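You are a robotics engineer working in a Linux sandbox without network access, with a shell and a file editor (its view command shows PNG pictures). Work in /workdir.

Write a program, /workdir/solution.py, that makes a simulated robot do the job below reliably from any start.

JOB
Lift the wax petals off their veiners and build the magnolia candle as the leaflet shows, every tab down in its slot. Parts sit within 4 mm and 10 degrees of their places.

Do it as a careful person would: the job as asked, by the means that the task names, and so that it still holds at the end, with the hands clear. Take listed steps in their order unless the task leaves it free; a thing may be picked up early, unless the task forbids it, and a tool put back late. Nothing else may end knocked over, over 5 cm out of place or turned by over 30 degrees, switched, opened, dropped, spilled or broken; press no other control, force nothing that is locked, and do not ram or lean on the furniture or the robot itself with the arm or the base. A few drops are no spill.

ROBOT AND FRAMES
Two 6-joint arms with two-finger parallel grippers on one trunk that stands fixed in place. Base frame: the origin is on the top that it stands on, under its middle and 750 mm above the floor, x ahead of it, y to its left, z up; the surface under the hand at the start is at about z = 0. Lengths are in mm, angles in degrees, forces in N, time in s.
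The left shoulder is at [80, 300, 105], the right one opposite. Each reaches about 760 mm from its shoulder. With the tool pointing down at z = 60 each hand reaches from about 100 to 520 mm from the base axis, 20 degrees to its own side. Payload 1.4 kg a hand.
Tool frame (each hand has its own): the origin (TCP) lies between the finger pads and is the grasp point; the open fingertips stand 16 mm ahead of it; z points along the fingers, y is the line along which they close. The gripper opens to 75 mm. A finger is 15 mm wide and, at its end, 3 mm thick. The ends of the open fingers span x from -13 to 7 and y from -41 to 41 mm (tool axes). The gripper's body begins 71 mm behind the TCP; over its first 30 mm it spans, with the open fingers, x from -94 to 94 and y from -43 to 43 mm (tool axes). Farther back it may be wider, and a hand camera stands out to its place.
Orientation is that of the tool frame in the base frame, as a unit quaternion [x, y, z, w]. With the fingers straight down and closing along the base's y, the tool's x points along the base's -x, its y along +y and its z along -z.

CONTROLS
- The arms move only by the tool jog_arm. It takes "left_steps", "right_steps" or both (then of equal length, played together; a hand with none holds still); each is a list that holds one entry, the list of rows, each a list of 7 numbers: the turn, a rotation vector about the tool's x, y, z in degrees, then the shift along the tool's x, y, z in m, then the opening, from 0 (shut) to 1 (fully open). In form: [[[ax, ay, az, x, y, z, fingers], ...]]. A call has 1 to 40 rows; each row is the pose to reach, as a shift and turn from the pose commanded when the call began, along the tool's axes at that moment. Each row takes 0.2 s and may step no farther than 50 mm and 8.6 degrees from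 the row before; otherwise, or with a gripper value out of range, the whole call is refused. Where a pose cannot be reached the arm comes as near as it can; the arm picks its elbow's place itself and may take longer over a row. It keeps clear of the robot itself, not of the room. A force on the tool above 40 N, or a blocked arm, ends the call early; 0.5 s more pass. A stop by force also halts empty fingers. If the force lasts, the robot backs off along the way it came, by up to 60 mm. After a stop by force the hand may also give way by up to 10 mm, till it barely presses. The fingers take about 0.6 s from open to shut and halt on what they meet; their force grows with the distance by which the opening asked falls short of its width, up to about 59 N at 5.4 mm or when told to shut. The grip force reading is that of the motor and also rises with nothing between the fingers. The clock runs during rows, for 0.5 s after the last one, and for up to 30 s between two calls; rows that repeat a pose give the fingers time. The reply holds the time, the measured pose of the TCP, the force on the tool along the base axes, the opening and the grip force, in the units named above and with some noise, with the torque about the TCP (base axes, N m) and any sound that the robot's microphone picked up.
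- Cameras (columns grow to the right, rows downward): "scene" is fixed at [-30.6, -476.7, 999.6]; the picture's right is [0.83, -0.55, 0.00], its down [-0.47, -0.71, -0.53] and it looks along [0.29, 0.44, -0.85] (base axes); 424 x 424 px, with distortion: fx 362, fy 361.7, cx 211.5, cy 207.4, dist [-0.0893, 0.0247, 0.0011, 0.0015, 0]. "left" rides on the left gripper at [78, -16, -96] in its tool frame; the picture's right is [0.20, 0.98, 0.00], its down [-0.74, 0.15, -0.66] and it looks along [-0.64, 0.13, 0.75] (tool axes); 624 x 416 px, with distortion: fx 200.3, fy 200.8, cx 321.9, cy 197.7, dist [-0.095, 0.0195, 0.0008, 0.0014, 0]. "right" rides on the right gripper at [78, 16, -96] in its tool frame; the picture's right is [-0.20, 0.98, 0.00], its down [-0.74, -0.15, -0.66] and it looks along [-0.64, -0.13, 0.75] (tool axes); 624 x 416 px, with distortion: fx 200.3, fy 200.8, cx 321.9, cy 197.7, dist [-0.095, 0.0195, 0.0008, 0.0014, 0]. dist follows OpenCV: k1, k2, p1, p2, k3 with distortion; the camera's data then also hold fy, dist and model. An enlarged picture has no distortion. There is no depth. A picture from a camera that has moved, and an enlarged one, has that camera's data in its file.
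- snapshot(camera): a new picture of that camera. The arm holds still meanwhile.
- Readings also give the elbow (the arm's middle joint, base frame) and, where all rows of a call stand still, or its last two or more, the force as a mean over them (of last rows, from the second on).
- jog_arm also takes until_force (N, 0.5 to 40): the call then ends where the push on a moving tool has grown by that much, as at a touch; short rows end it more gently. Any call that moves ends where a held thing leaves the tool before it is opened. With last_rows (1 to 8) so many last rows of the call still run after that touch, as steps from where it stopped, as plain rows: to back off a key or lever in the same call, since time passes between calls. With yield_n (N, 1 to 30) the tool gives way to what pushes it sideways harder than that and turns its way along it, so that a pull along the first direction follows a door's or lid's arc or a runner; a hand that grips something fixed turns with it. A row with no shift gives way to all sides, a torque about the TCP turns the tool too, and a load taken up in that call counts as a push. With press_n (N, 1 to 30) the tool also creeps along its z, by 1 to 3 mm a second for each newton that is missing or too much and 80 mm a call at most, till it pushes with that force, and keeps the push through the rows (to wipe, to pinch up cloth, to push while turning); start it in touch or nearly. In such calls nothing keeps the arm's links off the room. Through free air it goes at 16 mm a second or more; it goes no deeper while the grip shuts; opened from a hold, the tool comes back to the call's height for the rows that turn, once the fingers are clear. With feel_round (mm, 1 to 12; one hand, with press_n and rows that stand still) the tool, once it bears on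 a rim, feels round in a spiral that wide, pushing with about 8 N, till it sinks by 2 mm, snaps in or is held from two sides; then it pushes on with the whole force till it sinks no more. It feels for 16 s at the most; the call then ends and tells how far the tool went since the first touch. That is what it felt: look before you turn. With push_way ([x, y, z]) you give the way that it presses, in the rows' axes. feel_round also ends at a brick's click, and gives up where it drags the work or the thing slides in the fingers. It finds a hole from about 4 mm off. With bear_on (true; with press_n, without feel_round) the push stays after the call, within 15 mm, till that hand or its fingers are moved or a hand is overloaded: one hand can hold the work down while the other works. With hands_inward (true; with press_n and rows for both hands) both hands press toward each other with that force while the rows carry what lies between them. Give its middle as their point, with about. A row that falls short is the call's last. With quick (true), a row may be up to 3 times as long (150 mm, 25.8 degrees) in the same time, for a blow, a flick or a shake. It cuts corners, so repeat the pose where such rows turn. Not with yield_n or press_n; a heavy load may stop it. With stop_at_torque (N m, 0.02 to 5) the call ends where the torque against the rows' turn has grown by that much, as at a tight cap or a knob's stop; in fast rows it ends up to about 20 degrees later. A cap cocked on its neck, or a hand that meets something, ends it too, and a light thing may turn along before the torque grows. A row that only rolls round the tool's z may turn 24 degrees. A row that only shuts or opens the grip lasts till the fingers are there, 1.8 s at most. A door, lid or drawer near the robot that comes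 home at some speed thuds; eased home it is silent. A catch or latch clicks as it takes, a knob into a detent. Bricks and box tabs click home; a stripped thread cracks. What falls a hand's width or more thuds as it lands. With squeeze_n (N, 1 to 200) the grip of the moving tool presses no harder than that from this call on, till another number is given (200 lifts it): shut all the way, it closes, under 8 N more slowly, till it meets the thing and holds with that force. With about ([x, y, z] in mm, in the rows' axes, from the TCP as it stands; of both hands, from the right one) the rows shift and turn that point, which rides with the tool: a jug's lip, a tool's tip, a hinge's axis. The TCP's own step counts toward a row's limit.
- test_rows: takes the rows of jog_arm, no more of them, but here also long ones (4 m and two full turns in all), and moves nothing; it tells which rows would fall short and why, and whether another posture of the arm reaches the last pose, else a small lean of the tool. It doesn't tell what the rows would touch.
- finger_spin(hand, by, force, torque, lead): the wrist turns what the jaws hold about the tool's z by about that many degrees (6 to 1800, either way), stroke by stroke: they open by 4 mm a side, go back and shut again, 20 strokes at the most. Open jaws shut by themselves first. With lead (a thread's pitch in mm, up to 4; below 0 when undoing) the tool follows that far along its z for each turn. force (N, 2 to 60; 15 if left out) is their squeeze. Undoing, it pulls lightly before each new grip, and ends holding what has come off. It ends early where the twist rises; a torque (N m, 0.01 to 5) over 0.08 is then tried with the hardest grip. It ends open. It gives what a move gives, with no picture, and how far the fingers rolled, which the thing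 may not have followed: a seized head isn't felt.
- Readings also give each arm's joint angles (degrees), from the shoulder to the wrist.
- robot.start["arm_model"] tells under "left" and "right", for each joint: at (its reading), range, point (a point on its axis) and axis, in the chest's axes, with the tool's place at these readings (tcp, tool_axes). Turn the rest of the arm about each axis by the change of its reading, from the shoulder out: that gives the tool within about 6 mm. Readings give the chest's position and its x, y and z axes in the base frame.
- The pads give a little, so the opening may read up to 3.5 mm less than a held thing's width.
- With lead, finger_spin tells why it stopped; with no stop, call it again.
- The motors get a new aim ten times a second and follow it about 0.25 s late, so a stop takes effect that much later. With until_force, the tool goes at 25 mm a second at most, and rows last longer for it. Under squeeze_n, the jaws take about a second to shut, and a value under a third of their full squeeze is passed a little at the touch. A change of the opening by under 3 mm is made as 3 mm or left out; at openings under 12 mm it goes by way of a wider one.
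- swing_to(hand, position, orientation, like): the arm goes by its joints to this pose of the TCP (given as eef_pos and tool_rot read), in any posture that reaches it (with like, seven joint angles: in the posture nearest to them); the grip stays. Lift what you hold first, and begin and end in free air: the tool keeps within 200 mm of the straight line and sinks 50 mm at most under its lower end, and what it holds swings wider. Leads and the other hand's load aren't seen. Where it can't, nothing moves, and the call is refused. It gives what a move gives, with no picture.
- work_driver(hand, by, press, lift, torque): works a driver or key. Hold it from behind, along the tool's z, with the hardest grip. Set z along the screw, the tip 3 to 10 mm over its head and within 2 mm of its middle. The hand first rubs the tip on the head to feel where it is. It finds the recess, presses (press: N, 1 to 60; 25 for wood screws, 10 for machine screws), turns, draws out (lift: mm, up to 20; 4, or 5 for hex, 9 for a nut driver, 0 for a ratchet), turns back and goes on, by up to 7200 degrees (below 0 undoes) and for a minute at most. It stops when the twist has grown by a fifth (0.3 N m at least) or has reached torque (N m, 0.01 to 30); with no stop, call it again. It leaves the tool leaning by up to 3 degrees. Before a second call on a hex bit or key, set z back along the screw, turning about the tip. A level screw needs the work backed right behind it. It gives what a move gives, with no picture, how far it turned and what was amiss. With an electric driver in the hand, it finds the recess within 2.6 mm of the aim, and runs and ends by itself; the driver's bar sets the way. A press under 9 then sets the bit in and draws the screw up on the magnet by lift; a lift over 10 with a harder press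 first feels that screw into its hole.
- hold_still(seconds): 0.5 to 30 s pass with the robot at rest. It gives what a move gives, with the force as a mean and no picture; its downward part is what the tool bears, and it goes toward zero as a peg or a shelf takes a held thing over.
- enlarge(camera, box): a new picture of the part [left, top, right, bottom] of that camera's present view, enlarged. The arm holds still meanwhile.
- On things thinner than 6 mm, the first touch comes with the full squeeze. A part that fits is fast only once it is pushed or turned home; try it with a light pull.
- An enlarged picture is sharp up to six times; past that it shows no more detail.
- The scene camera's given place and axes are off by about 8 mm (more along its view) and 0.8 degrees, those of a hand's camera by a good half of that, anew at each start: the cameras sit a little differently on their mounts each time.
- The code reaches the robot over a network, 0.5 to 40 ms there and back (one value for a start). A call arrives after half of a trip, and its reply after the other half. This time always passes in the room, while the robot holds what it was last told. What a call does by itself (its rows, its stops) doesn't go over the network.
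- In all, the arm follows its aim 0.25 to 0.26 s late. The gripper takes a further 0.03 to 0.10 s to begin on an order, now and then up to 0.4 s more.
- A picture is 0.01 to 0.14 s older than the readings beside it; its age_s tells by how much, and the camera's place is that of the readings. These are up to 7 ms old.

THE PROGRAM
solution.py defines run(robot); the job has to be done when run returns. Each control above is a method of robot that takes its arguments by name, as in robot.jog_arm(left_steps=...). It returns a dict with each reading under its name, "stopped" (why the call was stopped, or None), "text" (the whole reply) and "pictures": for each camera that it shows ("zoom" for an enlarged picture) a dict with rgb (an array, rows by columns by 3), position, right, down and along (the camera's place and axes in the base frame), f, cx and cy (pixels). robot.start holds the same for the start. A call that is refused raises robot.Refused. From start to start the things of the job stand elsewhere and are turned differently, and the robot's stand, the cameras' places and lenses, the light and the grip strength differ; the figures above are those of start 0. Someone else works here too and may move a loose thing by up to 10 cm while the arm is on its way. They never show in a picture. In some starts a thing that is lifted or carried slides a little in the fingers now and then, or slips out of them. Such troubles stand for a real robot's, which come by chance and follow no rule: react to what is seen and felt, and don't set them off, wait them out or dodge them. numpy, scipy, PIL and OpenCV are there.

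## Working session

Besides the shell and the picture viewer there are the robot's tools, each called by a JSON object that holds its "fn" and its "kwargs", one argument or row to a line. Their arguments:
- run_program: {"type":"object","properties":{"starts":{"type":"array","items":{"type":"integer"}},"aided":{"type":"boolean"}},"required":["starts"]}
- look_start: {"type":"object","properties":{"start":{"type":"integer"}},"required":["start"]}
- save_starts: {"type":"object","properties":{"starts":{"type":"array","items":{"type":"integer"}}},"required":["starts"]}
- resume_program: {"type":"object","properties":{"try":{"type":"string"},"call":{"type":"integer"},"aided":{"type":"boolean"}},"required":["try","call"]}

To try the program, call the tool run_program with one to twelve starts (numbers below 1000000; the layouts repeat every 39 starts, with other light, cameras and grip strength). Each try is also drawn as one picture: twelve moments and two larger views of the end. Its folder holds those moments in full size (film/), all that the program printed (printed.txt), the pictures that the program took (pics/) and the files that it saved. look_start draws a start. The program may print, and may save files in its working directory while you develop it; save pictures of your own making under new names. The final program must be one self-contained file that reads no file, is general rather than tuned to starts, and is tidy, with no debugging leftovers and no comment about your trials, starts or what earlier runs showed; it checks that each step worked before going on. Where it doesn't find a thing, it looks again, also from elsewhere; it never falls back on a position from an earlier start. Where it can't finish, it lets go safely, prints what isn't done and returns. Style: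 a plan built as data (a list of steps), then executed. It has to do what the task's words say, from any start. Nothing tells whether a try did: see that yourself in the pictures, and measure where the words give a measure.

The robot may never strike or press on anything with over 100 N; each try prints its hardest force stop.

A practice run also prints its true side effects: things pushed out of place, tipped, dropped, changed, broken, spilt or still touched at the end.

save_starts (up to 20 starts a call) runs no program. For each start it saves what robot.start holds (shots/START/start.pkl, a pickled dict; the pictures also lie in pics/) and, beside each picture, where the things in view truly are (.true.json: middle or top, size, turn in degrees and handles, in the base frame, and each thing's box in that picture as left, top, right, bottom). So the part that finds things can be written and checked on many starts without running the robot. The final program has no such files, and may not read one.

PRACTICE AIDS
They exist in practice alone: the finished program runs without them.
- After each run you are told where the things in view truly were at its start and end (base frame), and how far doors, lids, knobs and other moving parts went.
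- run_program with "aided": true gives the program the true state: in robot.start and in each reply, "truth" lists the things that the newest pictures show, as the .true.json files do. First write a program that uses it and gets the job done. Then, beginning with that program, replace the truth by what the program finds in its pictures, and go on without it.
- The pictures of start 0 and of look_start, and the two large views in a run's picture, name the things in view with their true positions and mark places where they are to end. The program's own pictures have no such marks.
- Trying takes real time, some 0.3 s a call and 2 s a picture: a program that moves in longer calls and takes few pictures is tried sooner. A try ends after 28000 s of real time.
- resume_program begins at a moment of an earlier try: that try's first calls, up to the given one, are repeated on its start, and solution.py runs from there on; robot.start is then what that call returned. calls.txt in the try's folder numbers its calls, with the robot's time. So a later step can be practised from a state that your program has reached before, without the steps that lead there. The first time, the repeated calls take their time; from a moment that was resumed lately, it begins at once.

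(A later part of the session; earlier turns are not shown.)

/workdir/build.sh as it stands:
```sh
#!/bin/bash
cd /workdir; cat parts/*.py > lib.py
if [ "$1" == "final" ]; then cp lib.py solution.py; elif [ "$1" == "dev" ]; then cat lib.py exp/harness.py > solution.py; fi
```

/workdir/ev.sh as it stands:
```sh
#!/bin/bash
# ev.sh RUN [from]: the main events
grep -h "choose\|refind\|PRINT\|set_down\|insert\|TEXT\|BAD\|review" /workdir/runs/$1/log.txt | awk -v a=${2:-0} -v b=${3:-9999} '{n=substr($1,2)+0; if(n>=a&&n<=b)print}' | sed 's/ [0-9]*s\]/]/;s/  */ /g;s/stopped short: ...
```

```bash
cd /workdir && W=150 ./ev.sh 038_start12 | head -60
```

```text
[308] C white None [482 292 11] left B phi 39 side 20 TAB cost 9 left 2.2
[319] set_down [ 162 -169 11] yaw -150 tilt 39 roll 0.0
[334] C white None [ 160 -169 15] right B phi 40 side 0 cost 3 left 2.2
[343] set_down [ 442 -309 11] yaw -120 tilt 39 roll 0.0
[349] C white None [ 445 -309 10] right B phi 0 side 0 cost 2 left 2.2
[359] insert 2 white right B phi -1 side -1
[387] TEXT left hand would fall short: row 33, 34, 35, 36, 37, 38, 39, 40 (row 33: the arm would meet the robot's body; short by 13 mm and 0 degrees; 
[388] TEXT left hand would fall short: row 33, 34, 35, 36, 37, 38, 39, 40 (row 33: the arm would meet the robot's body; short by 13 mm and 0 degrees; 
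[390] TEXT left hand would fall short: row 40 (row 40: the arm would meet the robot's body; short by 14 mm and 0 degrees; no clear posture reaches the
[391] TEXT left hand would fall short: row 32, 33, 34, 35 (row 32: the arm would meet the robot's body; short by 6 mm and 0 degrees; another posture o
[392] C white None [ 75 169 14] left B phi 50 side -16 PUSH [76 0 0] cost 12 left 1.1
[408] TEXT left hand would fall short: row 40 (row 40: the arm would meet the robot's body; short by 8 mm and 0 degrees; no clear posture reaches the 
[408] C white None [126 115 13] right B phi 39 side 0 TAB cost 3 left 1.1
[422] set_down [ 226 -134 11] yaw 150 tilt 39 roll 0.0
[431] C white None [ 228 -133 11] right A phi 16 side 0 cost 1 left 1.1
[442] insert 1 white right A phi 16 side -0
[464] review 5
[466] C heart None [ 336 -133 13] right A phi 0 side 0 cost 1 left 1.0
[475] insert 0 heart right A phi -0 side -0
[494] C pink None [350 370 7] left B phi 28 side 0 cost 6 left 6.6
[510] insert 3 pink left B phi 29 side 3
[530] C pink None [133 1 10] left B phi 40 side 0 cost 6 left 5.1
[544] set_down [330 243 7] yaw 90 tilt 59 roll 0.0
[551] C pink None [330 244 9] left A phi 28 side 0 cost 5 left 5.1
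[562] PRINT seat pink 2 of 5: the left arm held thing left the tool
[565] review 7
[580] C pink None [ 426 -154 5] right B phi 40 side 0 cost 6 left 5.1
[592] set_down [134 144 7] yaw -90 tilt 59 roll 0.0
[602] C pink None [133 141 12] right B phi 28 side 0 cost 5 left 5.8
[615] insert 2 pink right B phi 28 side -0
[642] C pink None [ 246 -432 8] right B phi 52 side 0 cost 5 left 3.7
[655] PRINT seat pink 3 of 5: the right arm held thing left the tool
[658] review 8
[679] C pink None [ 133 -122 9] right B phi 64 side 0 cost 5 left 3.7
[689] set_down [ 408 -235 7] yaw -60 tilt 59 roll 0.0
[696] C pink None [ 412 -234 7] right A phi 40 side 0 cost 3 left 3.8
[706] insert 0 pink right A phi 40 side -1
[723] C pink None [329 246 8] left B phi 34 side 0 cost 5 left 2.6
[735] set_down [ 228 -139 7] yaw 150 tilt 59 roll 0.0
[742] C pink None [ 224 -137 11] right A phi 28 side 0 cost 2 left 2.5
[759] insert 1 pink right A phi 28 side 0
[777] C pink None [ 246 -432 5] right B phi 58 side -1 PUSH [37 0 0] cost 6 left 1.3
[794] C pink None [ 262 -419 8] right B phi 46 side 0 cost 5 left 1.3
[805] set_down [130 160 7] yaw -90 tilt 59 roll 0.0
[816] C pink None [131 160 14] left A phi 40 side 0 cost 1 left 1.3
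[829] insert 4 pink left A phi 40 side -1
[850] review 11
[854] PRINT The magnolia candle is built.
```

```bash
cd /workdir && rm -rf src/parts_038; cp -r parts src/parts_038; ./build.sh dev
```

```text
(no output)
```

{"fn": "run_program", "kwargs": {
  "starts": [13,14,15,16,17,18,19,10],
  "aided": true
}}

```text
start 13: the program ran to its end; ended at 1085 s after 690 calls; force stops 0; side effects: none; picture: runs/039_start13/film.png
truly, at the start (base frame, mm): large white petal middle [169.0, 394.0, 2.0], turned -95.0 degrees; large white petal middle [93.0, 150.0, 2.0], turned -51.0 degrees; large white petal middle [185.0, 191.0, 2.0], turned -77.0 degrees; large white petal middle [431.0, 537.0, 2.0], turned 88.0 degrees; large white petal middle [475.0, 444.0, 2.0], turned -89.0 degrees; small pink petal middle [165.0, -15.0, 2.0], turned -137.0 degrees; small pink petal middle [270.0, 25.0, 2.0], turned -111.0 degrees; small pink petal middle [313.0, -178.0, 10.0], turned -163.0 degrees; small pink petal middle [536.0, -205.0, 2.0], turned 153.0 degrees; yellow candle heart middle [450.0, 143.0, 26.0], turned -150.0 degrees; large casting veiner middle [399.0, 345.0, 19.0], turned 0.0 degrees; peg block middle [395.0, -225.0, 8.0], turned -90.0 degrees; large casting veiner middle [274.0, 315.0, 19.0], turned 0.0 degrees; large casting veiner middle [399.0, 430.0, 19.0], turned 0.0 degrees; flower base middle [335.0, 145.0, 18.0], turned -90.0 degrees; small casting veiner middle [392.0, -140.0, 22.0], turned 0.0 degrees
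truly, at the end (base frame, mm): large white petal middle [316.0, 203.0, 39.0], turned 108.0 degrees; large white petal middle [385.0, 109.0, 39.0], turned -36.0 degrees; large white petal middle [385.0, 181.0, 39.0], turned 36.0 degrees; large white petal middle [316.0, 87.0, 39.0], turned -108.0 degrees; large white petal middle [273.0, 145.0, 39.0], turned 180.0 degrees; small pink petal middle [346.0, 111.0, 52.0], turned -72.0 degrees; small pink petal middle [306.0, 166.0, 52.0], turned 144.0 degrees; small pink petal middle [371.0, 145.0, 52.0], turned 0.0 degrees; small pink petal middle [306.0, 124.0, 52.0], turned -144.0 degrees; small pink petal middle [346.0, 179.0, 52.0], turned 72.0 degrees; yellow candle heart middle [335.0, 145.0, 50.0], turned -130.0 degrees; large casting veiner middle [274.0, 400.0, 19.0], turned 0.0 degrees; large casting veiner middle [274.0, 485.0, 19.0], turned 0.0 degrees; small casting veiner middle [267.0, -195.0, 22.0], turned 0.0 degrees; large casting veiner middle [274.0, 315.0, 19.0], turned 0.0 degrees; peg block middle [395.0, -225.0, 8.0], turned -90.0 degrees
The magnolia candle is built.

start 14: the program ran to its end; ended at 1089 s after 665 calls; force stops 0; side effects: none; picture: runs/039_start14/film.png
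truly, at the start (base frame, mm): large white petal middle [459.0, 169.0, 2.0], turned -68.0 degrees; large white petal middle [186.0, 198.0, 2.0], turned -12.0 degrees; large white petal middle [561.0, 446.0, 2.0], turned 174.0 degrees; large white petal middle [385.0, 420.0, 27.0], turned 9.0 degrees; small pink petal middle [192.0, 125.0, 2.0], turned 133.0 degrees; small pink petal middle [320.0, -304.0, 2.0], turned -26.0 degrees; small pink petal middle [417.0, -336.0, 2.0], turned 27.0 degrees; small pink petal middle [394.0, 273.0, 2.0], turned 21.0 degrees; small pink petal middle [467.0, 95.0, 2.0], turned 8.0 degrees; yellow candle heart middle [202.0, -164.0, 26.0], turned -53.0 degrees; large casting veiner middle [399.0, 345.0, 19.0], turned 0.0 degrees; peg block middle [395.0, -225.0, 8.0], turned -90.0 degrees; large casting veiner middle [274.0, 315.0, 19.0], turned 0.0 degrees; large casting veiner middle [376.0, 419.0, 19.0], turned 9.0 degrees; flower base middle [335.0, 145.0, 18.0], turned -90.0 degrees; small casting veiner middle [392.0, -140.0, 22.0], turned 0.0 degrees
truly, at the end (base frame, mm): large white petal middle [316.0, 87.0, 39.0], turned -108.0 degrees; large white petal middle [385.0, 181.0, 39.0], turned 36.0 degrees; large white petal middle [274.0, 145.0, 39.0], turned 180.0 degrees; large white petal middle [316.0, 204.0, 39.0], turned 108.0 degrees; large white petal middle [385.0, 109.0, 39.0], turned -36.0 degrees; small pink petal middle [306.0, 124.0, 52.0], turned -144.0 degrees; small pink petal middle [306.0, 166.0, 52.0], turned 144.0 degrees; small pink petal middle [346.0, 179.0, 52.0], turned 72.0 degrees; small pink petal middle [346.0, 111.0, 52.0], turned -72.0 degrees; small pink petal middle [371.0,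 145.0, 52.0], turned 0.0 degrees; yellow candle heart middle [335.0, 145.0, 50.0], turned -38.0 degrees; large casting veiner middle [127.0, 429.0, 19.0], turned -36.0 degrees; large casting veiner middle [274.0, 400.0, 19.0], turned 0.0 degrees; small casting veiner middle [267.0, -195.0, 22.0], turned 0.0 degrees; large casting veiner middle [274.0, 315.0, 19.0], turned 0.0 degrees; peg block middle [395.0, -225.0, 8.0], turned -90.0 degrees
The magnolia candle is built.

start 15: the program ran to its end; ended at 1315 s after 842 calls; force stops 0; side effects: none; picture: runs/039_start15/film.png
truly, at the start (base frame, mm): large white petal middle [290.0, 157.0, 27.0], turned -3.0 degrees; large white petal middle [301.0, 300.0, 27.0], turned 2.0 degrees; large white petal middle [420.0, 485.0, 2.0], turned 10.0 degrees; large white petal middle [182.0, 251.0, 2.0], turned 100.0 degrees; large white petal middle [204.0, 68.0, 2.0], turned -73.0 degrees; small pink petal middle [333.0, -78.0, 2.0], turned -159.0 degrees; small pink petal middle [194.0, -140.0, 2.0], turned -8.0 degrees; small pink petal middle [516.0, -370.0, 2.0], turned -20.0 degrees; small pink petal middle [453.0, -143.0, 2.0], turned 158.0 degrees; small pink petal middle [189.0, -368.0, 2.0], turned 167.0 degrees; yellow candle heart middle [485.0, -33.0, 26.0], turned 171.0 degrees; large casting veiner middle [399.0, 330.0, 19.0], turned 0.0 degrees; large casting veiner middle [399.0, 245.0, 19.0], turned 0.0 degrees; peg block middle [395.0, -325.0, 8.0], turned -90.0 degrees; small casting veiner middle [392.0, -240.0, 22.0], turned 0.0 degrees; large casting veiner middle [291.0, 300.0, 19.0], turned 2.0 degrees
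truly, at the end (base frame, mm): large white petal middle [385.0, 81.0, 39.0], turned 36.0 degrees; large white petal middle [316.0, -14.0, 39.0], turned -108.0 degrees; large white petal middle [274.0, 45.0, 39.0], turned -180.0 degrees; large white petal middle [316.0, 103.0, 39.0], turned 108.0 degrees; large white petal middle [385.0, 9.0, 39.0], turned -36.0 degrees; small pink petal middle [306.0, 66.0, 52.0], turned 144.0 degrees; small pink petal middle [346.0, 79.0, 52.0], turned 72.0 degrees; small pink petal middle [306.0, 24.0, 52.0], turned -144.0 degrees; small pink petal middle [347.0, 11.0, 52.0], turned -72.0 degrees; small pink petal middle [371.0, 45.0, 52.0], turned 0.0 degrees; yellow candle heart middle [335.0, 45.0, 50.0], turned -171.0 degrees; large casting veiner middle [274.0, 385.0, 19.0], turned 0.0 degrees; small casting veiner middle [267.0, -295.0, 22.0], turned 0.0 degrees; large casting veiner middle [291.0, 300.0, 19.0], turned 2.0 degrees; peg block middle [395.0, -325.0, 8.0], turned -90.0 degrees; large casting veiner middle [399.0, 330.0, 19.0], turned 0.0 degrees
move any pink petal out of the flower's way: the pink petal isn't where it was
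seat white petal 5 of 5: the right arm stopped short: stopped in row 9 (right hand): the held thing left the tool; the commanded pose is now the measured one
seat pink petal 1 of 5: something is in the right hand's way
seat pink petal 5 of 5: the pink petal isn't where it was
The magnolia candle is built.

start 16: the program ran to its end; ended at 1586 s after 1016 calls; force stops 0; side effects: none; picture: runs/039_start16/film.png
truly, at the start (base frame, mm): large white petal middle [258.0, 320.0, 7.0], turned -77.0 degrees; large white petal middle [195.0, 181.0, 2.0], turned 94.0 degrees; large white petal middle [137.0, 462.0, 15.0], turned 101.0 degrees; large white petal middle [428.0, 363.0, 15.0], turned -144.0 degrees; large white petal middle [441.0, 268.0, 2.0], turned 51.0 degrees; small pink petal middle [509.0, -115.0, 2.0], turned -118.0 degrees; small pink petal middle [207.0, 33.0, 2.0], turned -171.0 degrees; small pink petal middle [322.0, -286.0, 2.0], turned -84.0 degrees; small pink petal middle [332.0, 28.0, 2.0], turned -153.0 degrees; small pink petal middle [461.0, 182.0, 2.0], turned 31.0 degrees; yellow candle heart middle [427.0, 28.0, 26.0], turned -57.0 degrees; large casting veiner middle [399.0, 345.0, 19.0], turned 0.0 degrees; peg block middle [395.0, -225.0, 8.0], turned -90.0 degrees; large casting veiner middle [294.0, 315.0, 19.0], turned 0.0 degrees; large casting veiner middle [399.0, 430.0, 19.0], turned 0.0 degrees; small casting veiner middle [392.0, -140.0, 22.0], turned 0.0 degrees
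truly, at the end (base frame, mm): large white petal middle [316.0, 203.0, 39.0], turned 108.0 degrees; large white petal middle [316.0, 87.0, 39.0], turned -108.0 degrees; large white petal middle [385.0, 181.0, 39.0], turned 36.0 degrees; large white petal middle [274.0, 145.0, 39.0], turned 180.0 degrees; large white petal middle [385.0, 109.0, 39.0], turned -36.0 degrees; small pink petal middle [346.0, 179.0, 52.0], turned 72.0 degrees; small pink petal middle [306.0, 124.0, 52.0], turned -144.0 degrees; small pink petal middle [347.0, 111.0, 52.0], turned -72.0 degrees; small pink petal middle [306.0, 166.0, 52.0], turned 144.0 degrees; small pink petal middle [371.0, 145.0, 52.0], turned 0.0 degrees; yellow candle heart middle [335.0, 145.0, 50.0], turned -38.0 degrees; large casting veiner middle [150.0, 472.0, 19.0], turned 21.0 degrees; large casting veiner middle [274.0, 400.0, 19.0], turned 0.0 degrees; small casting veiner middle [267.0, -195.0, 22.0], turned 0.0 degrees; large casting veiner middle [300.0, 296.0, 19.0], turned 21.0 degrees; peg block middle [395.0, -225.0, 8.0], turned -90.0 degrees
seat white petal 4 of 5: something is in the left hand's way
seat white petal 4 of 5: something is in the left hand's way
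seat white petal 5 of 5: something is in the left hand's way
The magnolia candle is built.

start 17: the program ran to its end; ended at 1098 s after 675 calls; force stops 0; side effects: none; picture: runs/039_start17/film.png
truly, at the start (base frame, mm): large white petal middle [191.0, 13.0, 2.0], turned -31.0 degrees; large white petal middle [165.0, 370.0, 2.0], turned 175.0 degrees; large white petal middle [172.0, 143.0, 2.0], turned -103.0 degrees; large white petal middle [169.0, 265.0, 2.0], turned -93.0 degrees; large white petal middle [493.0, 324.0, 2.0], turned 146.0 degrees; small pink petal middle [535.0, -203.0, 2.0], turned 5.0 degrees; small pink petal middle [342.0, -88.0, 2.0], turned -155.0 degrees; small pink petal middle [124.0, -42.0, 2.0], turned 19.0 degrees; small pink petal middle [256.0, -387.0, 2.0], turned 152.0 degrees; small pink petal middle [560.0, -289.0, 2.0], turned -145.0 degrees; yellow candle heart middle [184.0, -81.0, 26.0], turned 14.0 degrees; large casting veiner middle [399.0, 330.0, 19.0], turned 0.0 degrees; large casting veiner middle [399.0, 245.0, 19.0], turned 0.0 degrees; peg block middle [395.0, -325.0, 8.0], turned -90.0 degrees; small casting veiner middle [392.0, -240.0, 22.0], turned 0.0 degrees; large casting veiner middle [274.0, 300.0, 19.0], turned 0.0 degrees
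truly, at the end (base frame, mm): large white petal middle [385.0, 9.0, 39.0], turned -36.0 degrees; large white petal middle [273.0, 45.0, 39.0], turned -180.0 degrees; large white petal middle [316.0, -14.0, 39.0], turned -108.0 degrees; large white petal middle [385.0, 81.0, 39.0], turned 36.0 degrees; large white petal middle [316.0, 103.0, 39.0], turned 108.0 degrees; small pink petal middle [346.0, 11.0, 52.0], turned -72.0 degrees; small pink petal middle [371.0, 45.0, 52.0], turned 0.0 degrees; small pink petal middle [306.0, 24.0, 52.0], turned -144.0 degrees; small pink petal middle [346.0, 79.0, 52.0], turned 72.0 degrees; small pink petal middle [306.0, 66.0, 52.0], turned 144.0 degrees; yellow candle heart middle [335.0, 45.0, 50.0], turned -148.0 degrees; large casting veiner middle [274.0, 385.0, 19.0], turned 0.0 degrees; small casting veiner middle [267.0, -295.0, 22.0], turned 0.0 degrees; large casting veiner middle [274.0, 300.0, 19.0], turned 0.0 degrees; small casting veiner middle [267.0, -210.0, 22.0], turned 0.0 degrees; large casting veiner middle [274.0, 215.0, 19.0], turned 0.0 degrees
The magnolia candle is built.

start 18: the program ran to its end; ended at 1271 s after 779 calls; force stops 0; side effects: none; picture: runs/039_start18/film.png
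truly, at the start (base frame, mm): large white petal middle [193.0, 42.0, 2.0], turned -111.0 degrees; large white petal middle [187.0, 211.0, 11.0], turned -62.0 degrees; large white petal middle [305.0, 379.0, 2.0], turned 80.0 degrees; large white petal middle [481.0, 186.0, 2.0], turned -179.0 degrees; large white petal middle [582.0, 232.0, 2.0], turned -69.0 degrees; small pink petal middle [365.0, -191.0, 2.0], turned -156.0 degrees; small pink petal middle [496.0, -296.0, 2.0], turned -33.0 degrees; small pink petal middle [209.0, -332.0, 2.0], turned -12.0 degrees; small pink petal middle [175.0, -48.0, 2.0], turned 170.0 degrees; small pink petal middle [453.0, -220.0, 2.0], turned -104.0 degrees; yellow candle heart middle [241.0, -175.0, 26.0], turned 82.0 degrees; small casting veiner middle [392.0, -255.0, 22.0], turned 0.0 degrees; small casting veiner middle [392.0, -340.0, 22.0], turned 0.0 degrees; large casting veiner middle [399.0, 230.0, 19.0], turned 0.0 degrees; large casting veiner middle [274.0, 285.0, 19.0], turned 0.0 degrees; small casting veiner middle [267.0, -310.0, 22.0], turned 0.0 degrees
truly, at the end (base frame, mm): large white petal middle [385.0, -91.0, 39.0], turned -36.0 degrees; large white petal middle [274.0, -55.0, 39.0], turned -180.0 degrees; large white petal middle [316.0, -113.0, 39.0], turned -108.0 degrees; large white petal middle [316.0, 3.0, 39.0], turned 108.0 degrees; large white petal middle [385.0, -19.0, 39.0], turned 36.0 degrees; small pink petal middle [346.0, -21.0, 52.0], turned 72.0 degrees; small pink petal middle [371.0, -55.0, 52.0], turned 0.0 degrees; small pink petal middle [346.0, -89.0, 52.0], turned -72.0 degrees; small pink petal middle [306.0, -76.0, 52.0], turned -144.0 degrees; small pink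 petal middle [306.0, -34.0, 52.0], turned 144.0 degrees; yellow candle heart middle [335.0, -55.0, 50.0], turned 0.0 degrees; small casting veiner middle [267.0, -395.0, 22.0], turned 0.0 degrees; small casting veiner middle [267.0, -310.0, 22.0], turned 0.0 degrees; large casting veiner middle [274.0, 285.0, 19.0], turned 0.0 degrees; small casting veiner middle [267.0, -225.0, 22.0], turned 0.0 degrees; peg block middle [395.0, -425.0, 8.0], turned -90.0 degrees
seat pink petal 3 of 5: something is in the right hand's way
The magnolia candle is built.

start 19: the program ran to its end; ended at 1838 s after 1038 calls; force stops 0; side effects: none; picture: runs/039_start19/film.png
truly, at the start (base frame, mm): large white petal middle [314.0, 53.0, 2.0], turned 10.0 degrees; large white petal middle [423.0, 62.0, 2.0], turned 165.0 degrees; large white petal middle [187.0, 118.0, 2.0], turned -38.0 degrees; large white petal middle [553.0, 216.0, 2.0], turned -48.0 degrees; large white petal middle [440.0, 314.0, 2.0], turned -151.0 degrees; small pink petal middle [337.0, -251.0, 9.0], turned -5.0 degrees; small pink petal middle [487.0, -453.0, 2.0], turned -169.0 degrees; small pink petal middle [120.0, -111.0, 2.0], turned 51.0 degrees; small pink petal middle [224.0, 57.0, 2.0], turned 87.0 degrees; small pink petal middle [96.0, -429.0, 2.0], turned -22.0 degrees; yellow candle heart middle [439.0, -157.0, 26.0], turned -111.0 degrees; small casting veiner middle [392.0, -255.0, 22.0], turned 0.0 degrees; small casting veiner middle [392.0, -340.0, 22.0], turned 0.0 degrees; large casting veiner middle [399.0, 230.0, 19.0], turned 0.0 degrees; large casting veiner middle [274.0, 285.0, 19.0], turned 0.0 degrees; small casting veiner middle [267.0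, -310.0, 22.0], turned 0.0 degrees
truly, at the end (base frame, mm): large white petal middle [385.0, -91.0, 39.0], turned -36.0 degrees; large white petal middle [316.0, 3.0, 39.0], turned 108.0 degrees; large white petal middle [273.0, -55.0, 39.0], turned 180.0 degrees; large white petal middle [316.0, -113.0, 39.0], turned -108.0 degrees; large white petal middle [385.0, -19.0, 39.0], turned 36.0 degrees; small pink petal middle [371.0, -55.0, 52.0], turned 0.0 degrees; small pink petal middle [670.0, -580.0, 9.0], turned -113.0 degrees; small pink petal middle [306.0, -76.0, 52.0], turned -144.0 degrees; small pink petal middle [306.0, -33.0, 52.0], turned 144.0 degrees; small pink petal middle [346.0, -21.0, 52.0], turned 72.0 degrees; yellow candle heart middle [335.0, -55.0, 50.0], turned -110.0 degrees; small casting veiner middle [267.0, -395.0, 22.0], turned 0.0 degrees; small casting veiner middle [267.0, -310.0, 22.0], turned 0.0 degrees; large casting veiner middle [274.0, 285.0, 19.0], turned 0.0 degrees; small casting veiner middle [267.0, -225.0, 22.0], turned 0.0 degrees; peg block middle [395.0, -425.0, 8.0], turned -90.0 degrees
seat pink petal 5 of 5: the pink petal isn't where it was
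seat pink petal 5 of 5: something is in the right hand's way
seat pink petal 5 of 5: no pink petal can be taken
seat pink petal 5 of 5: no pink petal can be taken
seat pink petal 5 of 5: no pink petal can be taken
seat pink petal 5 of 5: no pink petal can be taken
seat pink petal 5 of 5: no pink petal can be taken
seat pink petal 5 of 5: no pink petal can be taken
seat pink petal 5 of 5: no pink petal can be taken
seat pink petal 5 of 5: no pink petal can be taken
seat pink petal 5 of 5: no pink petal can be taken
seat pink petal 5 of 5: no pink petal can be taken
seat pink petal 5 of 5: no pink petal can be taken
seat pink petal 5 of 5: no pink petal can be taken
seat pink petal 5 of 5: no pink petal can be taken
seat pink petal 5 of 5: no pink petal can be taken
Not done: seat pink petal 5 of 5; check the whole flower

start 10: the program ran to its end; ended at 1000 s after 625 calls; force stops 0; side effects: none; picture: runs/039_start10/film.png
truly, at the start (base frame, mm): large white petal middle [164.0, 235.0, 2.0], turned -65.0 degrees; large white petal middle [254.0, 505.0, 23.0], turned -173.0 degrees; large white petal middle [107.0, 587.0, 2.0], turned 76.0 degrees; large white petal middle [421.0, 416.0, 9.0], turned 131.0 degrees; large white petal middle [405.0, 596.0, 2.0], turned -43.0 degrees; small pink petal middle [196.0, 161.0, 2.0], turned 142.0 degrees; small pink petal middle [450.0, 318.0, 2.0], turned 54.0 degrees; small pink petal middle [266.0, -78.0, 2.0], turned -26.0 degrees; small pink petal middle [457.0, 91.0, 2.0], turned -42.0 degrees; small pink petal middle [220.0, -182.0, 2.0], turned -70.0 degrees; yellow candle heart middle [102.0, 156.0, 26.0], turned 101.0 degrees; flower base middle [335.0, 245.0, 18.0], turned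 -90.0 degrees; large casting veiner middle [372.0, 453.0, 19.0], turned 0.0 degrees; large casting veiner middle [274.0, 415.0, 19.0], turned 0.0 degrees; peg block middle [395.0, -125.0, 8.0], turned -90.0 degrees; leaflet middle [614.0, 229.0, 133.0], turned -87.0 degrees
truly, at the end (base frame, mm): large white petal middle [316.0, 303.0, 39.0], turned 108.0 degrees; large white petal middle [316.0, 187.0, 39.0], turned -108.0 degrees; large white petal middle [385.0, 281.0, 39.0], turned 36.0 degrees; large white petal middle [385.0, 209.0, 39.0], turned -36.0 degrees; large white petal middle [273.0, 245.0, 39.0], turned 180.0 degrees; small pink petal middle [306.0, 266.0, 52.0], turned 144.0 degrees; small pink petal middle [346.0, 211.0, 52.0], turned -72.0 degrees; small pink petal middle [371.0, 245.0, 52.0], turned 0.0 degrees; small pink petal middle [306.0, 224.0, 52.0], turned -144.0 degrees; small pink petal middle [346.0, 279.0, 52.0], turned 72.0 degrees; yellow candle heart middle [335.0, 245.0, 50.0], turned 122.0 degrees; large casting veiner middle [274.0, 415.0, 19.0], turned 0.0 degrees; large casting veiner middle [209.0, 505.0, 19.0], turned 12.0 degrees; large casting veiner middle [372.0, 453.0, 19.0], turned 0.0 degrees; large casting veiner middle [274.0, 585.0, 19.0], turned 0.0 degrees; small casting veiner middle [205.0, -83.0, 22.0], turned -8.0 degrees
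The magnolia candle is built.
```

```bash
cd /workdir; W=150 ./ev.sh 039_start19 | grep -v "review" | tail -42 | head -28; echo; W=150 ./ev.sh 039_start16 | grep -v review | head -70
```

```text
[474] insert 0 pink right A phi 40 side 1
[492] C pink None [ 103 -129 14] right A phi 64 side 0 cost 8 left 7.4
[502] set_down [120 31 7] yaw 60 tilt 59 roll 0.0
[511] C pink None [122 31 16] left A phi 28 side 0 cost 7 left 7.4
[527] insert 4 pink left A phi 28 side -0
[547] C pink 4 [ 5 -17 36] right B phi -38 side 0 cost 6 left 5.8
[567] insert 3 pink right B phi -38 side 0
[587] C pink None [224 31 12] left B phi 46 side 0 cost 5 left 3.4
[599] set_down [ 191 -116 7] yaw 120 tilt 59 roll 0.0
[613] C pink None [ 189 -115 11] right A phi 28 side 0 cost 3 left 3.5
[627] insert 2 pink right A phi 28 side 0
[651] C pink None [ 484 -545 3 ] right B phi -118 side 0 PUSH [ 39 -23 0 ] cost 16 left 1.6
[666] C pink None [ 519 -553 5] right A phi -98 side -6 PUSH [ 39 -23 0 ] cost 16 left 1.6
[686] C pink None [ 545 -561 2] right B phi -100 side -11 PUSH [ 39 -23 0 ] cost 17 left 1.6
[704] C pink None [ 561 -563 11] right B phi -119 side -13 PUSH [ -0 -37 0] cost 17 left 1.6
[721] C pink None [ 563 -573 11] right A phi -121 side -38 PUSH [ 58 -33 0 ] cost 18 left 1.6
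[741] C pink None [ 597 -585 13] right A phi -129 side -39 PUSH [ 32 -18 0 ] cost 18 left 1.6
[761] C pink None [ 608 -590 12] right B phi -129 side -40 PUSH [67 0 0] cost 19 left 1.6
[767] PRINT seat pink 5 of 5: the pink isn't where it was
[776] C pink None [ 607 -593 8] right A phi -123 side -40 PUSH [46 0 0] cost 20 left 1.6
[797] C pink None [ 633 -578 9 ] right A phi -137 side -39 PUSH [37 0 0] cost 18 left 1.6
[822] C pink None [ 644 -577 10] right B phi -99 side -25 PUSH [37 0 0] cost 19 left 1.6
[844] C pink None [ 651 -566 2] right A phi -137 side -37 PUSH [ 32 -18 0 ] cost 24 left 1.6
[859] PRINT seat pink 5 of 5: something is in the right hand's way
[868] C pink None [ 652 -571 2] right A phi -136 side -37 PUSH [37 0 0] cost 25 left 1.6
[888] C pink None [ 663 -573 3] right A phi -143 side -34 PUSH [37 0 0] cost 26 left 1.6
[908] PRINT seat pink 5 of 5: no pink can be taken
[917] PRINT seat pink 5 of 5: no pink can be taken

[134] C pink None [362 31 9] left B phi 28 side 0 cost 11 left 11.9
[148] set_down [ 191 -156 7] yaw 120 tilt 59 roll 0.0
[158] C pink None [454 161 9] left A phi 88 side 0 TAB cost 14 left 11.9
[171] set_down [279 483 7] yaw 120 tilt 59 roll 0.0
[320] C white None [437 237 12] left A phi 67 side 0 TAB cost 8 left 5.4
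[329] set_down [162 126 11] yaw -120 tilt 39 roll 0.0
[336] C white None [207 150 14 ] left B phi 8 side 0 cost 5 left 5.4
[345] insert 3 white left B phi 10 side -2
[366] TEXT left hand would fall short: row 34, 35, 36, 37, 38, 39, 40 (row 34: joint 6 at its end (1 is at the shoulder); short by 3 mm and 178 degree
[366] C white None [159 127 13] left A phi 40 side 0 cost 4 left 4.4
[376] insert 4 white left A phi 40 side -0
[405] C white None [163 433 20 ] left B phi 55 side 19 TAB cost 6 left 3.3
[415] set_down [210 202 11] yaw -120 tilt 39 roll 0.0
[425] TEXT left hand would fall short: row 34, 35, 36, 37, 38, 39, 40 (row 34: the arm would meet the robot's body; short by 3 mm and 151 degrees; ano
[426] C white None [210 200 12] left A phi 24 side 0 cost 3 left 3.3
[436] insert 0 white left A phi 24 side -1
[452] C white None [273 345 14] left B phi 39 side 0 TAB cost 10 left 2.2
[458] PRINT seat white 4 of 5: something is in the left hand's way
[465] C white None [279 343 13] left B phi 39 side 0 TAB cost 15 left 2.2
[472] PRINT seat white 4 of 5: something is in the left hand's way
[479] C white None [284 344 16] left A phi 40 side -13 PUSH [-33 -58 0 ] cost 23 left 2.2
[496] C white None [251 305 12] left B phi 0 side 0 cost 2 left 2.2
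[510] insert 1 white left B phi 0 side -0
[537] C white None [473 363 12] left A phi 20 side -35 PUSH [ 39 -23 0 ] cost 32 left 1.1
[628] C white None [503 376 12] left B phi 11 side -53 PUSH [ 18 -32 0 ] cost 20 left 1.1
[634] PRINT seat white 5 of 5: something is in the left hand's way
[641] C white None [503 378 12] left B phi 12 side -53 PUSH [ 32 -18 0 ] cost 21 left 1.1
[655] C white None [518 317 12 ] left B phi 0 side -37 PUSH [ -0 -37 0] cost 17 left 1.1
[673] C white None [515 296 11] left B phi 0 side 0 cost 2 left 1.1
[683] insert 2 white left B phi 0 side 0
[708] C heart None [437 19 12] left A phi 12 side -10 cost 1 left 1.0
[718] insert 0 heart left A phi 11 side -9
[736] C pink None [ 190 -154 14] left B phi 28 side 0 cost 11 left 11.9
[749] insert 1 pink left B phi 28 side 0
[762] C pink None [238 30 9] left A phi 28 side 0 cost 10 left 10.2
[775] insert 4 pink left A phi 28 side 2
[792] C pink 1 [ 5 17 36] left B phi -26 side 0 cost 9 left 9.0
[805] insert 2 pink left B phi -25 side -1
[822] C pink 4 [ 5 -17 36] left A phi 4 side 0 cost 6 left 6.7
[837] insert 3 pink left A phi 5 side 0
[856] C pink None [278 482 10] left A phi 34 side 0 cost 4 left 4.3
[871] insert 0 pink left A phi 34 side -0
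[888] C pink None [ 317 -271 9] right B phi 46 side 0 cost 4 left 3.1
[901] set_down [220 95 7] yaw -150 tilt 59 roll 0.0
[908] C pink None [220 94 15] left A phi 34 side 0 cost 3 left 3.1
[920] insert 4 pink left A phi 34 side 1
[940] C pink None [ 523 -105 7] right B phi 34 side 0 cost 3 left 1.9
[955] set_down [107 75 7] yaw -30 tilt 59 roll 0.0
[966] C pink None [111 74 12] right A phi 34 side 0 cost 1 left 1.9
[979] insert 1 pink right A phi 34 side 1
[1009] check_seated -> white 3 0 [0 0 0] ok | white 4 0 [0 0 0] ok | white 0 0 [0 0 0] ok | white 1 0 [0 1 0] BAD | white 2 0 [-0 0 0 ] ok | heart 0 0
[1016] PRINT The magnolia candle is built.
```

```bash
cd /workdir && ls && wc -l parts/* && cat parts/g_planning*
```

```text
__pycache__
build.sh
ev.sh
exp
ins.sh
lib.py
mont.py
parts
pics
plot.py
resume.sh
runs
shot.py
shots
show.py
solution.py
src
start0
v
   104 parts/a_geometry.py
   215 parts/b_arm.py
   186 parts/c_room.py
   169 parts/d_shapes.py
   157 parts/e_vision.py
   228 parts/f_finding.py
   275 parts/g_planning.py
   274 parts/h_workshop.py
   559 parts/i_building.py
  2167 total


# ---------------------------------------------------------------- grasps and moves

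FINGER_TIP = FINGER[0, 0]
SLOT_DEPTH = 11.7
SLOTS = {WHITE: OUTER_SLOTS, HEART: [CENTRE_HOLE], PINK: INNER_SLOTS}     # in the order of building
SPINS = {WHITE: np.eye(4)[None], PINK: np.eye(4)[None], HEART: pose(rot("z", np.arange(0, 360, 20)))}
PROPS = {WHITE: (0, 42, 50, 58), PINK: (0, 34, 42, 50, 58), HEART: (0,)}     # raised this far, it still falls back
TIP_AIR = 0.8       # left between the fingertips and the table
LINE_OF_SIGHT = np.linspace([18, 0, -10], [74, 0, -90], 7)      # from near the fingertips to the hand's camera
WITHDRAWN = pose(at=-50 * UP)
SHOVES = np.concatenate([mm * rot("z", np.arange(0, 360, 30))[:, :, 0] for mm in (30, 60)])


def seat_of(kind, slot):
    """The pose, on the base, of a part whose tab is down in that slot."""
    return SLOTS[kind][slot] @ pose(at=-kind.foot - SLOT_DEPTH * UP)


def standing(kind, slot):
    """The same once it is let go and leans on the slot's outer wall."""
    lean = kind.seated_lean
    return SLOTS[kind][slot] @ pose(rot("y", lean), [-0.09 * lean, 0, -SLOT_DEPTH]) @ pose(at=-kind.foot)


@dataclass(eq=False)
class Grasp:
    pose: np.ndarray    # the tool in the part's frame
    width: float        # of the part between the pads
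    opening: float      # on the way in
    give: float         # how much higher it may be taken to spare the table
    cost: float
    for_slots: bool = True
    endwise: bool = False       # the fingers come and go along their length, not from above

    def turned(self, spin):
        return replace(self, pose=spin @ self.pose)


PUSHING = Grasp(np.eye(4), 0, 14, 5, 3.0, False)


def tool_at(point, R, depth):
    return pose(R, point - R @ [0.5, 0, FINGER_TIP - depth])


def rim_grasps(kind, along, depths, leans, **sizes):
    """Across the blade by its two rims, with the camera over the tab or over the tip, where it sees one of its faces."""
    rim = kind.body[:, 8:10].mean(1)
    point = np.array([np.interp(along, BLADE_RINGS, rim[:, 0]), 0, np.interp(along, BLADE_RINGS, rim[:, 2])])
    face, grasps = unit(np.cross(rim[-1] - rim[0], [0, 1, 0])), []
    for lean, spin in itertools.product(leans, (0, 180)):
        T = tool_at(point, rot("y", -lean) @ DOWN @ rot("z", spin), np.interp(lean, (-24, 16), depths))
        sight = abs(angle_between(apply(T, [78, 0, -96]) - kind.middle, face) - 90)
        if sight > 15:
            grasps.append(Grasp(T, cost=abs(lean) / 200 + max(24 - sight, 0) / 14, **sizes))
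    return grasps


def tab_grasps(kind, height):
    """By the tab, to draw a petal whose rims are hemmed in out into the open."""
    R = rot("y", kind.rest_tilts[0])
    point = height * UP
    depth = R[2] @ point - (kind.mesh.vertices @ R[2]).min() - TIP_AIR
    grasps = []
    for (lean, spin), roll in itertools.product([(0, 180), (-15, 180), (-30, 180), (-28, 0)], (-20, 0, 20)):
        level = rot("y", lean) @ DOWN @ rot("z", spin)
        corner = [6.7 if spin else -5.0, 0, FINGER_TIP]
        at = [depth * np.tan(np.radians(-lean - (0 if spin else 40))).clip(max=0), 0, -depth] - level @ corner
        at[2] += max(0, -depth - apply(pose(level, at), [-corner[0], 0, FINGER_TIP])[2])
        T = pose(R.T @ rot("x", roll), point) @ pose(level, at)
        grasps.append(Grasp(T, 10, 19, 5 if spin else 2, 1.5 + abs(roll) / 40, False))
    return grasps


def overturned_grasps(kind):
    """By the tab that sticks up from an overturned petal: by its edges to shift it, by its faces to turn it over."""
    R = rot("y", -kind.rest_tilts[1])
    edges = [Grasp(tool_at(-3.5 * UP, R @ rot("y", lean) @ DOWN @ rot("z", spin), 0), 10, 22, 4, 0.3, False)
             for lean in (0, 20) for spin in (0, 180)]
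    faces = [Grasp(tool_at(-3.5 * UP, rot("z", spin), 0), 3.6, 14, 2, 0.3, False, True) for spin in (-90, 90)]
    return edges + faces


GRASPS = {
    WHITE: rim_grasps(WHITE, 0.61, (7, 7), range(-8, 50, 8), width=54.5, opening=66, give=3.5)
    + tab_grasps(WHITE, -2.5) + overturned_grasps(WHITE),
    PINK: rim_grasps(PINK, 0.75, (8, 4), range(-38, 66, 6), width=38, opening=48, give=1.5)
    + tab_grasps(PINK, 0) + overturned_grasps(PINK),
    HEART: [Grasp(tool_at(17 * UP, rot("y", lean) @ DOWN, 9 - abs(lean) / 15), 21, 38, 4, abs(lean) / 40)
            for lean in range(-60, 61, 15)]}


def hand_distance(points, width):
    """Least distance from the hand to points in the tool frame; below zero if one is inside it."""
    x, y, z = np.moveaxis(points, -1, 0)
    back, front, inner, outer = (np.interp(-z, -FINGER[:, 0], column) for column in FINGER[:, 1:].T)
    y = abs(y) - width / 2
    finger = np.stack([np.maximum(0.76 * (back - x), x - front), np.maximum(inner - y, y - outer), z - FINGER_TIP], -1)
    palm = np.stack([abs(x) - 100, y - 30, z + 66], -1)
    return np.minimum(*(norm(np.maximum(d, 0)) + np.minimum(d.max(-1), 0) for d in (finger, palm))).min(-1)


def slot_clearances(kind, grip, width):
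    """The hand's distance at a slot from the earlier layers, then from a part in each next slot round."""
    layers = list(SLOTS)[:list(SLOTS).index(kind)]
    below = [apply(standing(k, s), k.skin) for k in layers for s in range(len(SLOTS[k]))]
    groups = [np.concatenate([BASE.vertices] + below)]
    groups += [apply(standing(kind, s), kind.skin) for s in range(1, len(SLOTS[kind]))]
    view = inv(seat_of(kind, 0) @ grip)
    return np.array([hand_distance(apply(view, points), width) for points in groups])


@functools.cache
def clearances_of(kind):
    return np.array([slot_clearances(kind, grasp.pose, grasp.width + 5) - 99 * (not grasp.for_slots)
                     for grasp in GRASPS[kind]])


def crowding(clearances, slot, taken):
    """Cost of working at a slot while those in the set taken are filled."""
    count = clearances.shape[-1]
    least = clearances[..., [0] + [(s - slot) % count for s in taken if s != slot]].min(-1)
    return np.where(least > 0.5, np.exp(-(least.clip(0.5) - 2) / 1.5), np.inf)


def surface(kind, T):
    return apply(T, np.r_[kind.skin, kind.tab.reshape(-1, 3), kind.tab.mean(1)])


def stamp(heights, kind, T):
    points = surface(kind, T)
    np.maximum.at(heights, cells(points), np.maximum(points[:, 2], 1))
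    return heights


def room_under(kind, T):
    """How high anything under a part can reach: nothing is there if it lies flat on the table."""
    points, heights = surface(kind, T), np.full(CELLS, TALL, np.float32)
    flat = points[:, 2].min() < 6 and min(angle_between(T[2, :3], R[2]) for R in rot("y", kind.rest_tilts)) < 5
    np.minimum.at(heights, cells(points), 0 if flat or kind is HEART else np.maximum(points[:, 2] - 4, 0))
    return -widened(-heights, 4)


def above_table(T, grasp, floor=0.0):
    """How far the tool must be raised for its open fingertips to clear the table."""
    return np.maximum(floor + TIP_AIR - apply(T, finger_points(grasp.opening)[:16])[..., 2].min(-1), 0)


def posture_cost(obstacles, tools, opening, rise, on_table):
    """Cost of holding the tool at each pose and rise mm over it; infinite where it can't be done."""
    arm = obstacles.arm
    q = arm.solve(tools)
    free = np.minimum(margin(q), margin(arm.solve(raised(tools, rise))))
    cost, can = np.full(free.shape, np.inf), free > 1.5
    reach = norm(tools[can][:, :2, 3] - [60, 300 * arm.side])
    total = np.exp(-(free[can] - 2) / 4) + np.maximum(reach - 430, 0) / 200
    fingers, palm = obstacles.hand_room(q[can], opening, obstacles.heights, obstacles.medium)
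    total += 0.4 * np.maximum(8 - palm, 0) + np.select([palm < -4, palm < 3], [np.inf, 3])
    body = body_room(arm.side, q[can], opening)
    total += np.where(body < -3, np.inf, np.maximum(20 - body, 0) ** 2 / 100)
    if on_table:
        points, sight = apply(tools[can], finger_points(opening)), apply(tools[can], LINE_OF_SIGHT)
        near = [obstacles.above(heights, points) for heights in (obstacles.tight, obstacles.medium)]
        total += sum(weight * np.clip(-air, 0, 15) for weight, air in zip((0.6, 0.12, 0.03), [fingers] + near))
        total += np.where(fingers < -9, np.inf, 1.5 * (obstacles.above(obstacles.heights, sight) < 0))
    cost[can] = total
    return cost


def table_cost(obstacles, kind, poses, grasp):
    """Cost of a grasp on a part at each pose, and the turn about its own axis that gives it."""
    tools = poses[:, None] @ SPINS[kind] @ grasp.pose
    lift = above_table(tools, grasp, np.minimum(apply(poses, kind.mesh.vertices)[..., 2].min(-1), 3)[:, None])
    cost = posture_cost(obstacles, raised(tools, lift), grasp.opening, 25, True)
    if grasp.endwise:
        cost += posture_cost(obstacles, tools @ WITHDRAWN, grasp.opening, 25, False)
    cost += np.where(lift > grasp.give, np.inf, 0.5 * (lift / grasp.give) ** 2)
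    return cost.min(1), cost.argmin(1)


def pushes(obstacles, kind, T):
    """The best way to make each of the SHOVES with a part at T: the cost, the tool's pose at the start, and its stroke."""
    points = apply(T, np.r_[kind.skin[::5], kind.tab.mean(1)])
    middle = np.r_[apply(T, kind.middle)[:2], max(points[:, 2].min(), 0)]
    which, gap, yaw, lean = grid(range(len(SHOVES)), (13, 22), range(0, 360, 30), range(13)).T
    shifts = SHOVES[which.astype(int)]
    ways = unit(shifts)
    along, across = (axis @ (middle - points).T for axis in (ways, np.cross(UP, ways)))
    behind = np.where(abs(across) < 11, along, 0).max(1) + gap
    slant = np.ceil(lean / 6)
    R = rot("z", 60 * lean + 30 * slant) @ rot("y", 20 * slant) @ DOWN @ rot("z", yaw)
    starts = pose(R, middle - ways * behind[:, None] + 4 * UP - R @ [0, 0, FINGER_TIP])
    strokes = shifts + ways * (gap - 6)[:, None]
    own = Obstacles(obstacles.arm, stamp(obstacles.heights.copy(), kind, T))
    cost = posture_cost(own, starts, PUSHING.opening, 25, True) + slant * 0.2 + gap / 100
    for share in (0.5, 1):
        cost += posture_cost(obstacles, pose(at=share * strokes) @ starts, PUSHING.opening, 25, True) / 2
        cost += 12 * (obstacles.tight[cells(points + share * shifts[:, None])] > 1).mean(1)
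    best = np.array([np.where(which == k, cost, np.inf).argmin() for k in range(len(SHOVES))])
    return np.where(which[best] == range(len(SHOVES)), cost[best], np.inf), starts[best], strokes[best]


def release_cost(obstacles, kind, rests, grasp):
    """Cost of leaving a held part on each resting place, and the pose in which to let it go."""
    poses = np.array([resting(kind, rests[:, :3, :3] @ rot("y", prop), apply(rests, kind.middle)) for prop in PROPS[kind]])
    costs, spins = map(np.array, zip(*(table_cost(obstacles, kind, T, grasp) for T in poses)))
    costs += np.array(PROPS[kind])[:, None] / 25
    best = costs.argmin(0), np.arange(len(rests))
    return costs[best], poses[best] @ SPINS[kind][spins[best]]


def slot_cost(obstacles, kind, base, grasp):
    """Cost of a grasp at each slot, apart from crowding, and the turn that gives it."""
    seats = base @ np.array([seat_of(kind, s) for s in range(len(SLOTS[kind]))])
    cost = posture_cost(obstacles, seats[:, None] @ SPINS[kind] @ grasp.pose, grasp.width + 5, 32, False)
    return cost.min(1), cost.argmin(1)


class Planner:
    """Finds the cheapest chain of moves that fills a kind's slots. A part that can't go straight to a slot
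    is set down on the table, or stood in another slot, and taken anew. A move costs 1 and more for its risks."""

    def __init__(self, kind, base, rests, table_maps, flower_maps):
        self.kind, self.base, self.rests = kind, base, rests
        self.table_maps, self.flower_maps = table_maps, flower_maps
        self.grasps, self.slots = GRASPS[kind], range(len(SLOTS[kind]))
        self.at_rest = np.array([[table_cost(m, kind, rests, g)[0] for g in self.grasps] for m in table_maps.values()])
        self.to_rest = np.array([[release_cost(m, kind, rests, g)[0] for g in self.grasps] for m in table_maps.values()])
        self.at_slot = np.array([[slot_cost(m, kind, base, g)[0] for g in self.grasps] for m in flower_maps.values()])
        self.taking = 1 + np.array([grasp.cost for grasp in self.grasps])
        self.sets = [frozenset(c) for n in range(len(self.slots), -1, -1) for c in itertools.combinations(self.slots, n)]
        self.work = {taken: np.stack([self.at_slot[..., s] + crowding(clearances_of(kind), s, taken)
                                      for s in self.slots], -1) for taken in self.sets}
        self.to_finish = {taken: 0.0 if len(taken) == len(self.slots) else 200.0 for taken in self.sets}
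        for taken in self.sets[1:] * 4:
            self.to_finish[taken] = min(self.to_finish[taken], self.adding(taken), self.restanding(taken)[0])

    def delivery(self, work, taken):
        """Cost of seating the held part in each slot and finishing from there."""
        return work + [np.inf if s in taken else self.to_finish[taken | {s}] for s in self.slots]

    def adding(self, taken):
        return (self.at_rest.min(-1) + self.taking + self.delivery(self.work[taken], taken).min(-1)).min()

    def restanding(self, taken):
        """(cost, slot, costs by arm and grasp) of the best move of a seated part to another slot."""
        options = [(np.inf, None, None)]
        for slot in taken:
            work = self.work[taken - {slot}]
            onward = np.delete(self.delivery(work, taken - {slot}), slot, -1).min(-1, initial=np.inf)
            costs = work[..., slot] + self.taking + onward + 1
            options.append((costs.min(), slot, costs))
        return min(options, key=lambda option: option[0])

    def values(self, taken):
        """Cost to finish with a part in each arm and grasp, and with a part on each resting place."""
        in_hand = self.delivery(self.work[taken], taken).min(-1)
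        for _ in range(4):
            resting_value = (self.at_rest + (self.taking + in_hand)[..., None]).min((0, 1))
            in_hand = np.minimum(in_hand, (self.to_rest + resting_value).min(-1))
        return in_hand, resting_value

    def destinations(self, arm, grasp, taken, missed):
        """(slot or None, pose) where a part held with this grasp could go, the best first."""
        kind = self.kind
        to_slots, spins = slot_cost(self.flower_maps[arm], kind, self.base, grasp)
        clearances = slot_clearances(kind, grasp.pose, grasp.width + 5) - 99 * (not grasp.for_slots)
        to_slots = self.delivery(to_slots + [crowding(clearances, s, taken) for s in self.slots], taken)
        to_rests, releases = release_cost(self.table_maps[arm], kind, self.rests, grasp)
        poses = np.r_[[self.base @ seat_of(kind, s) @ SPINS[kind][spins[s]] for s in self.slots], releases]
        costs = np.r_[to_slots, to_rests + np.minimum(self.values(taken)[1], 400)]
        costs += sum(norm(apply(poses, kind.middle) - place) < 12 for place in missed) ** 2
        return [(int(k) if k in self.slots else None, poses[k]) for k in np.argsort(costs)[:25] if costs[k] < np.inf]
```

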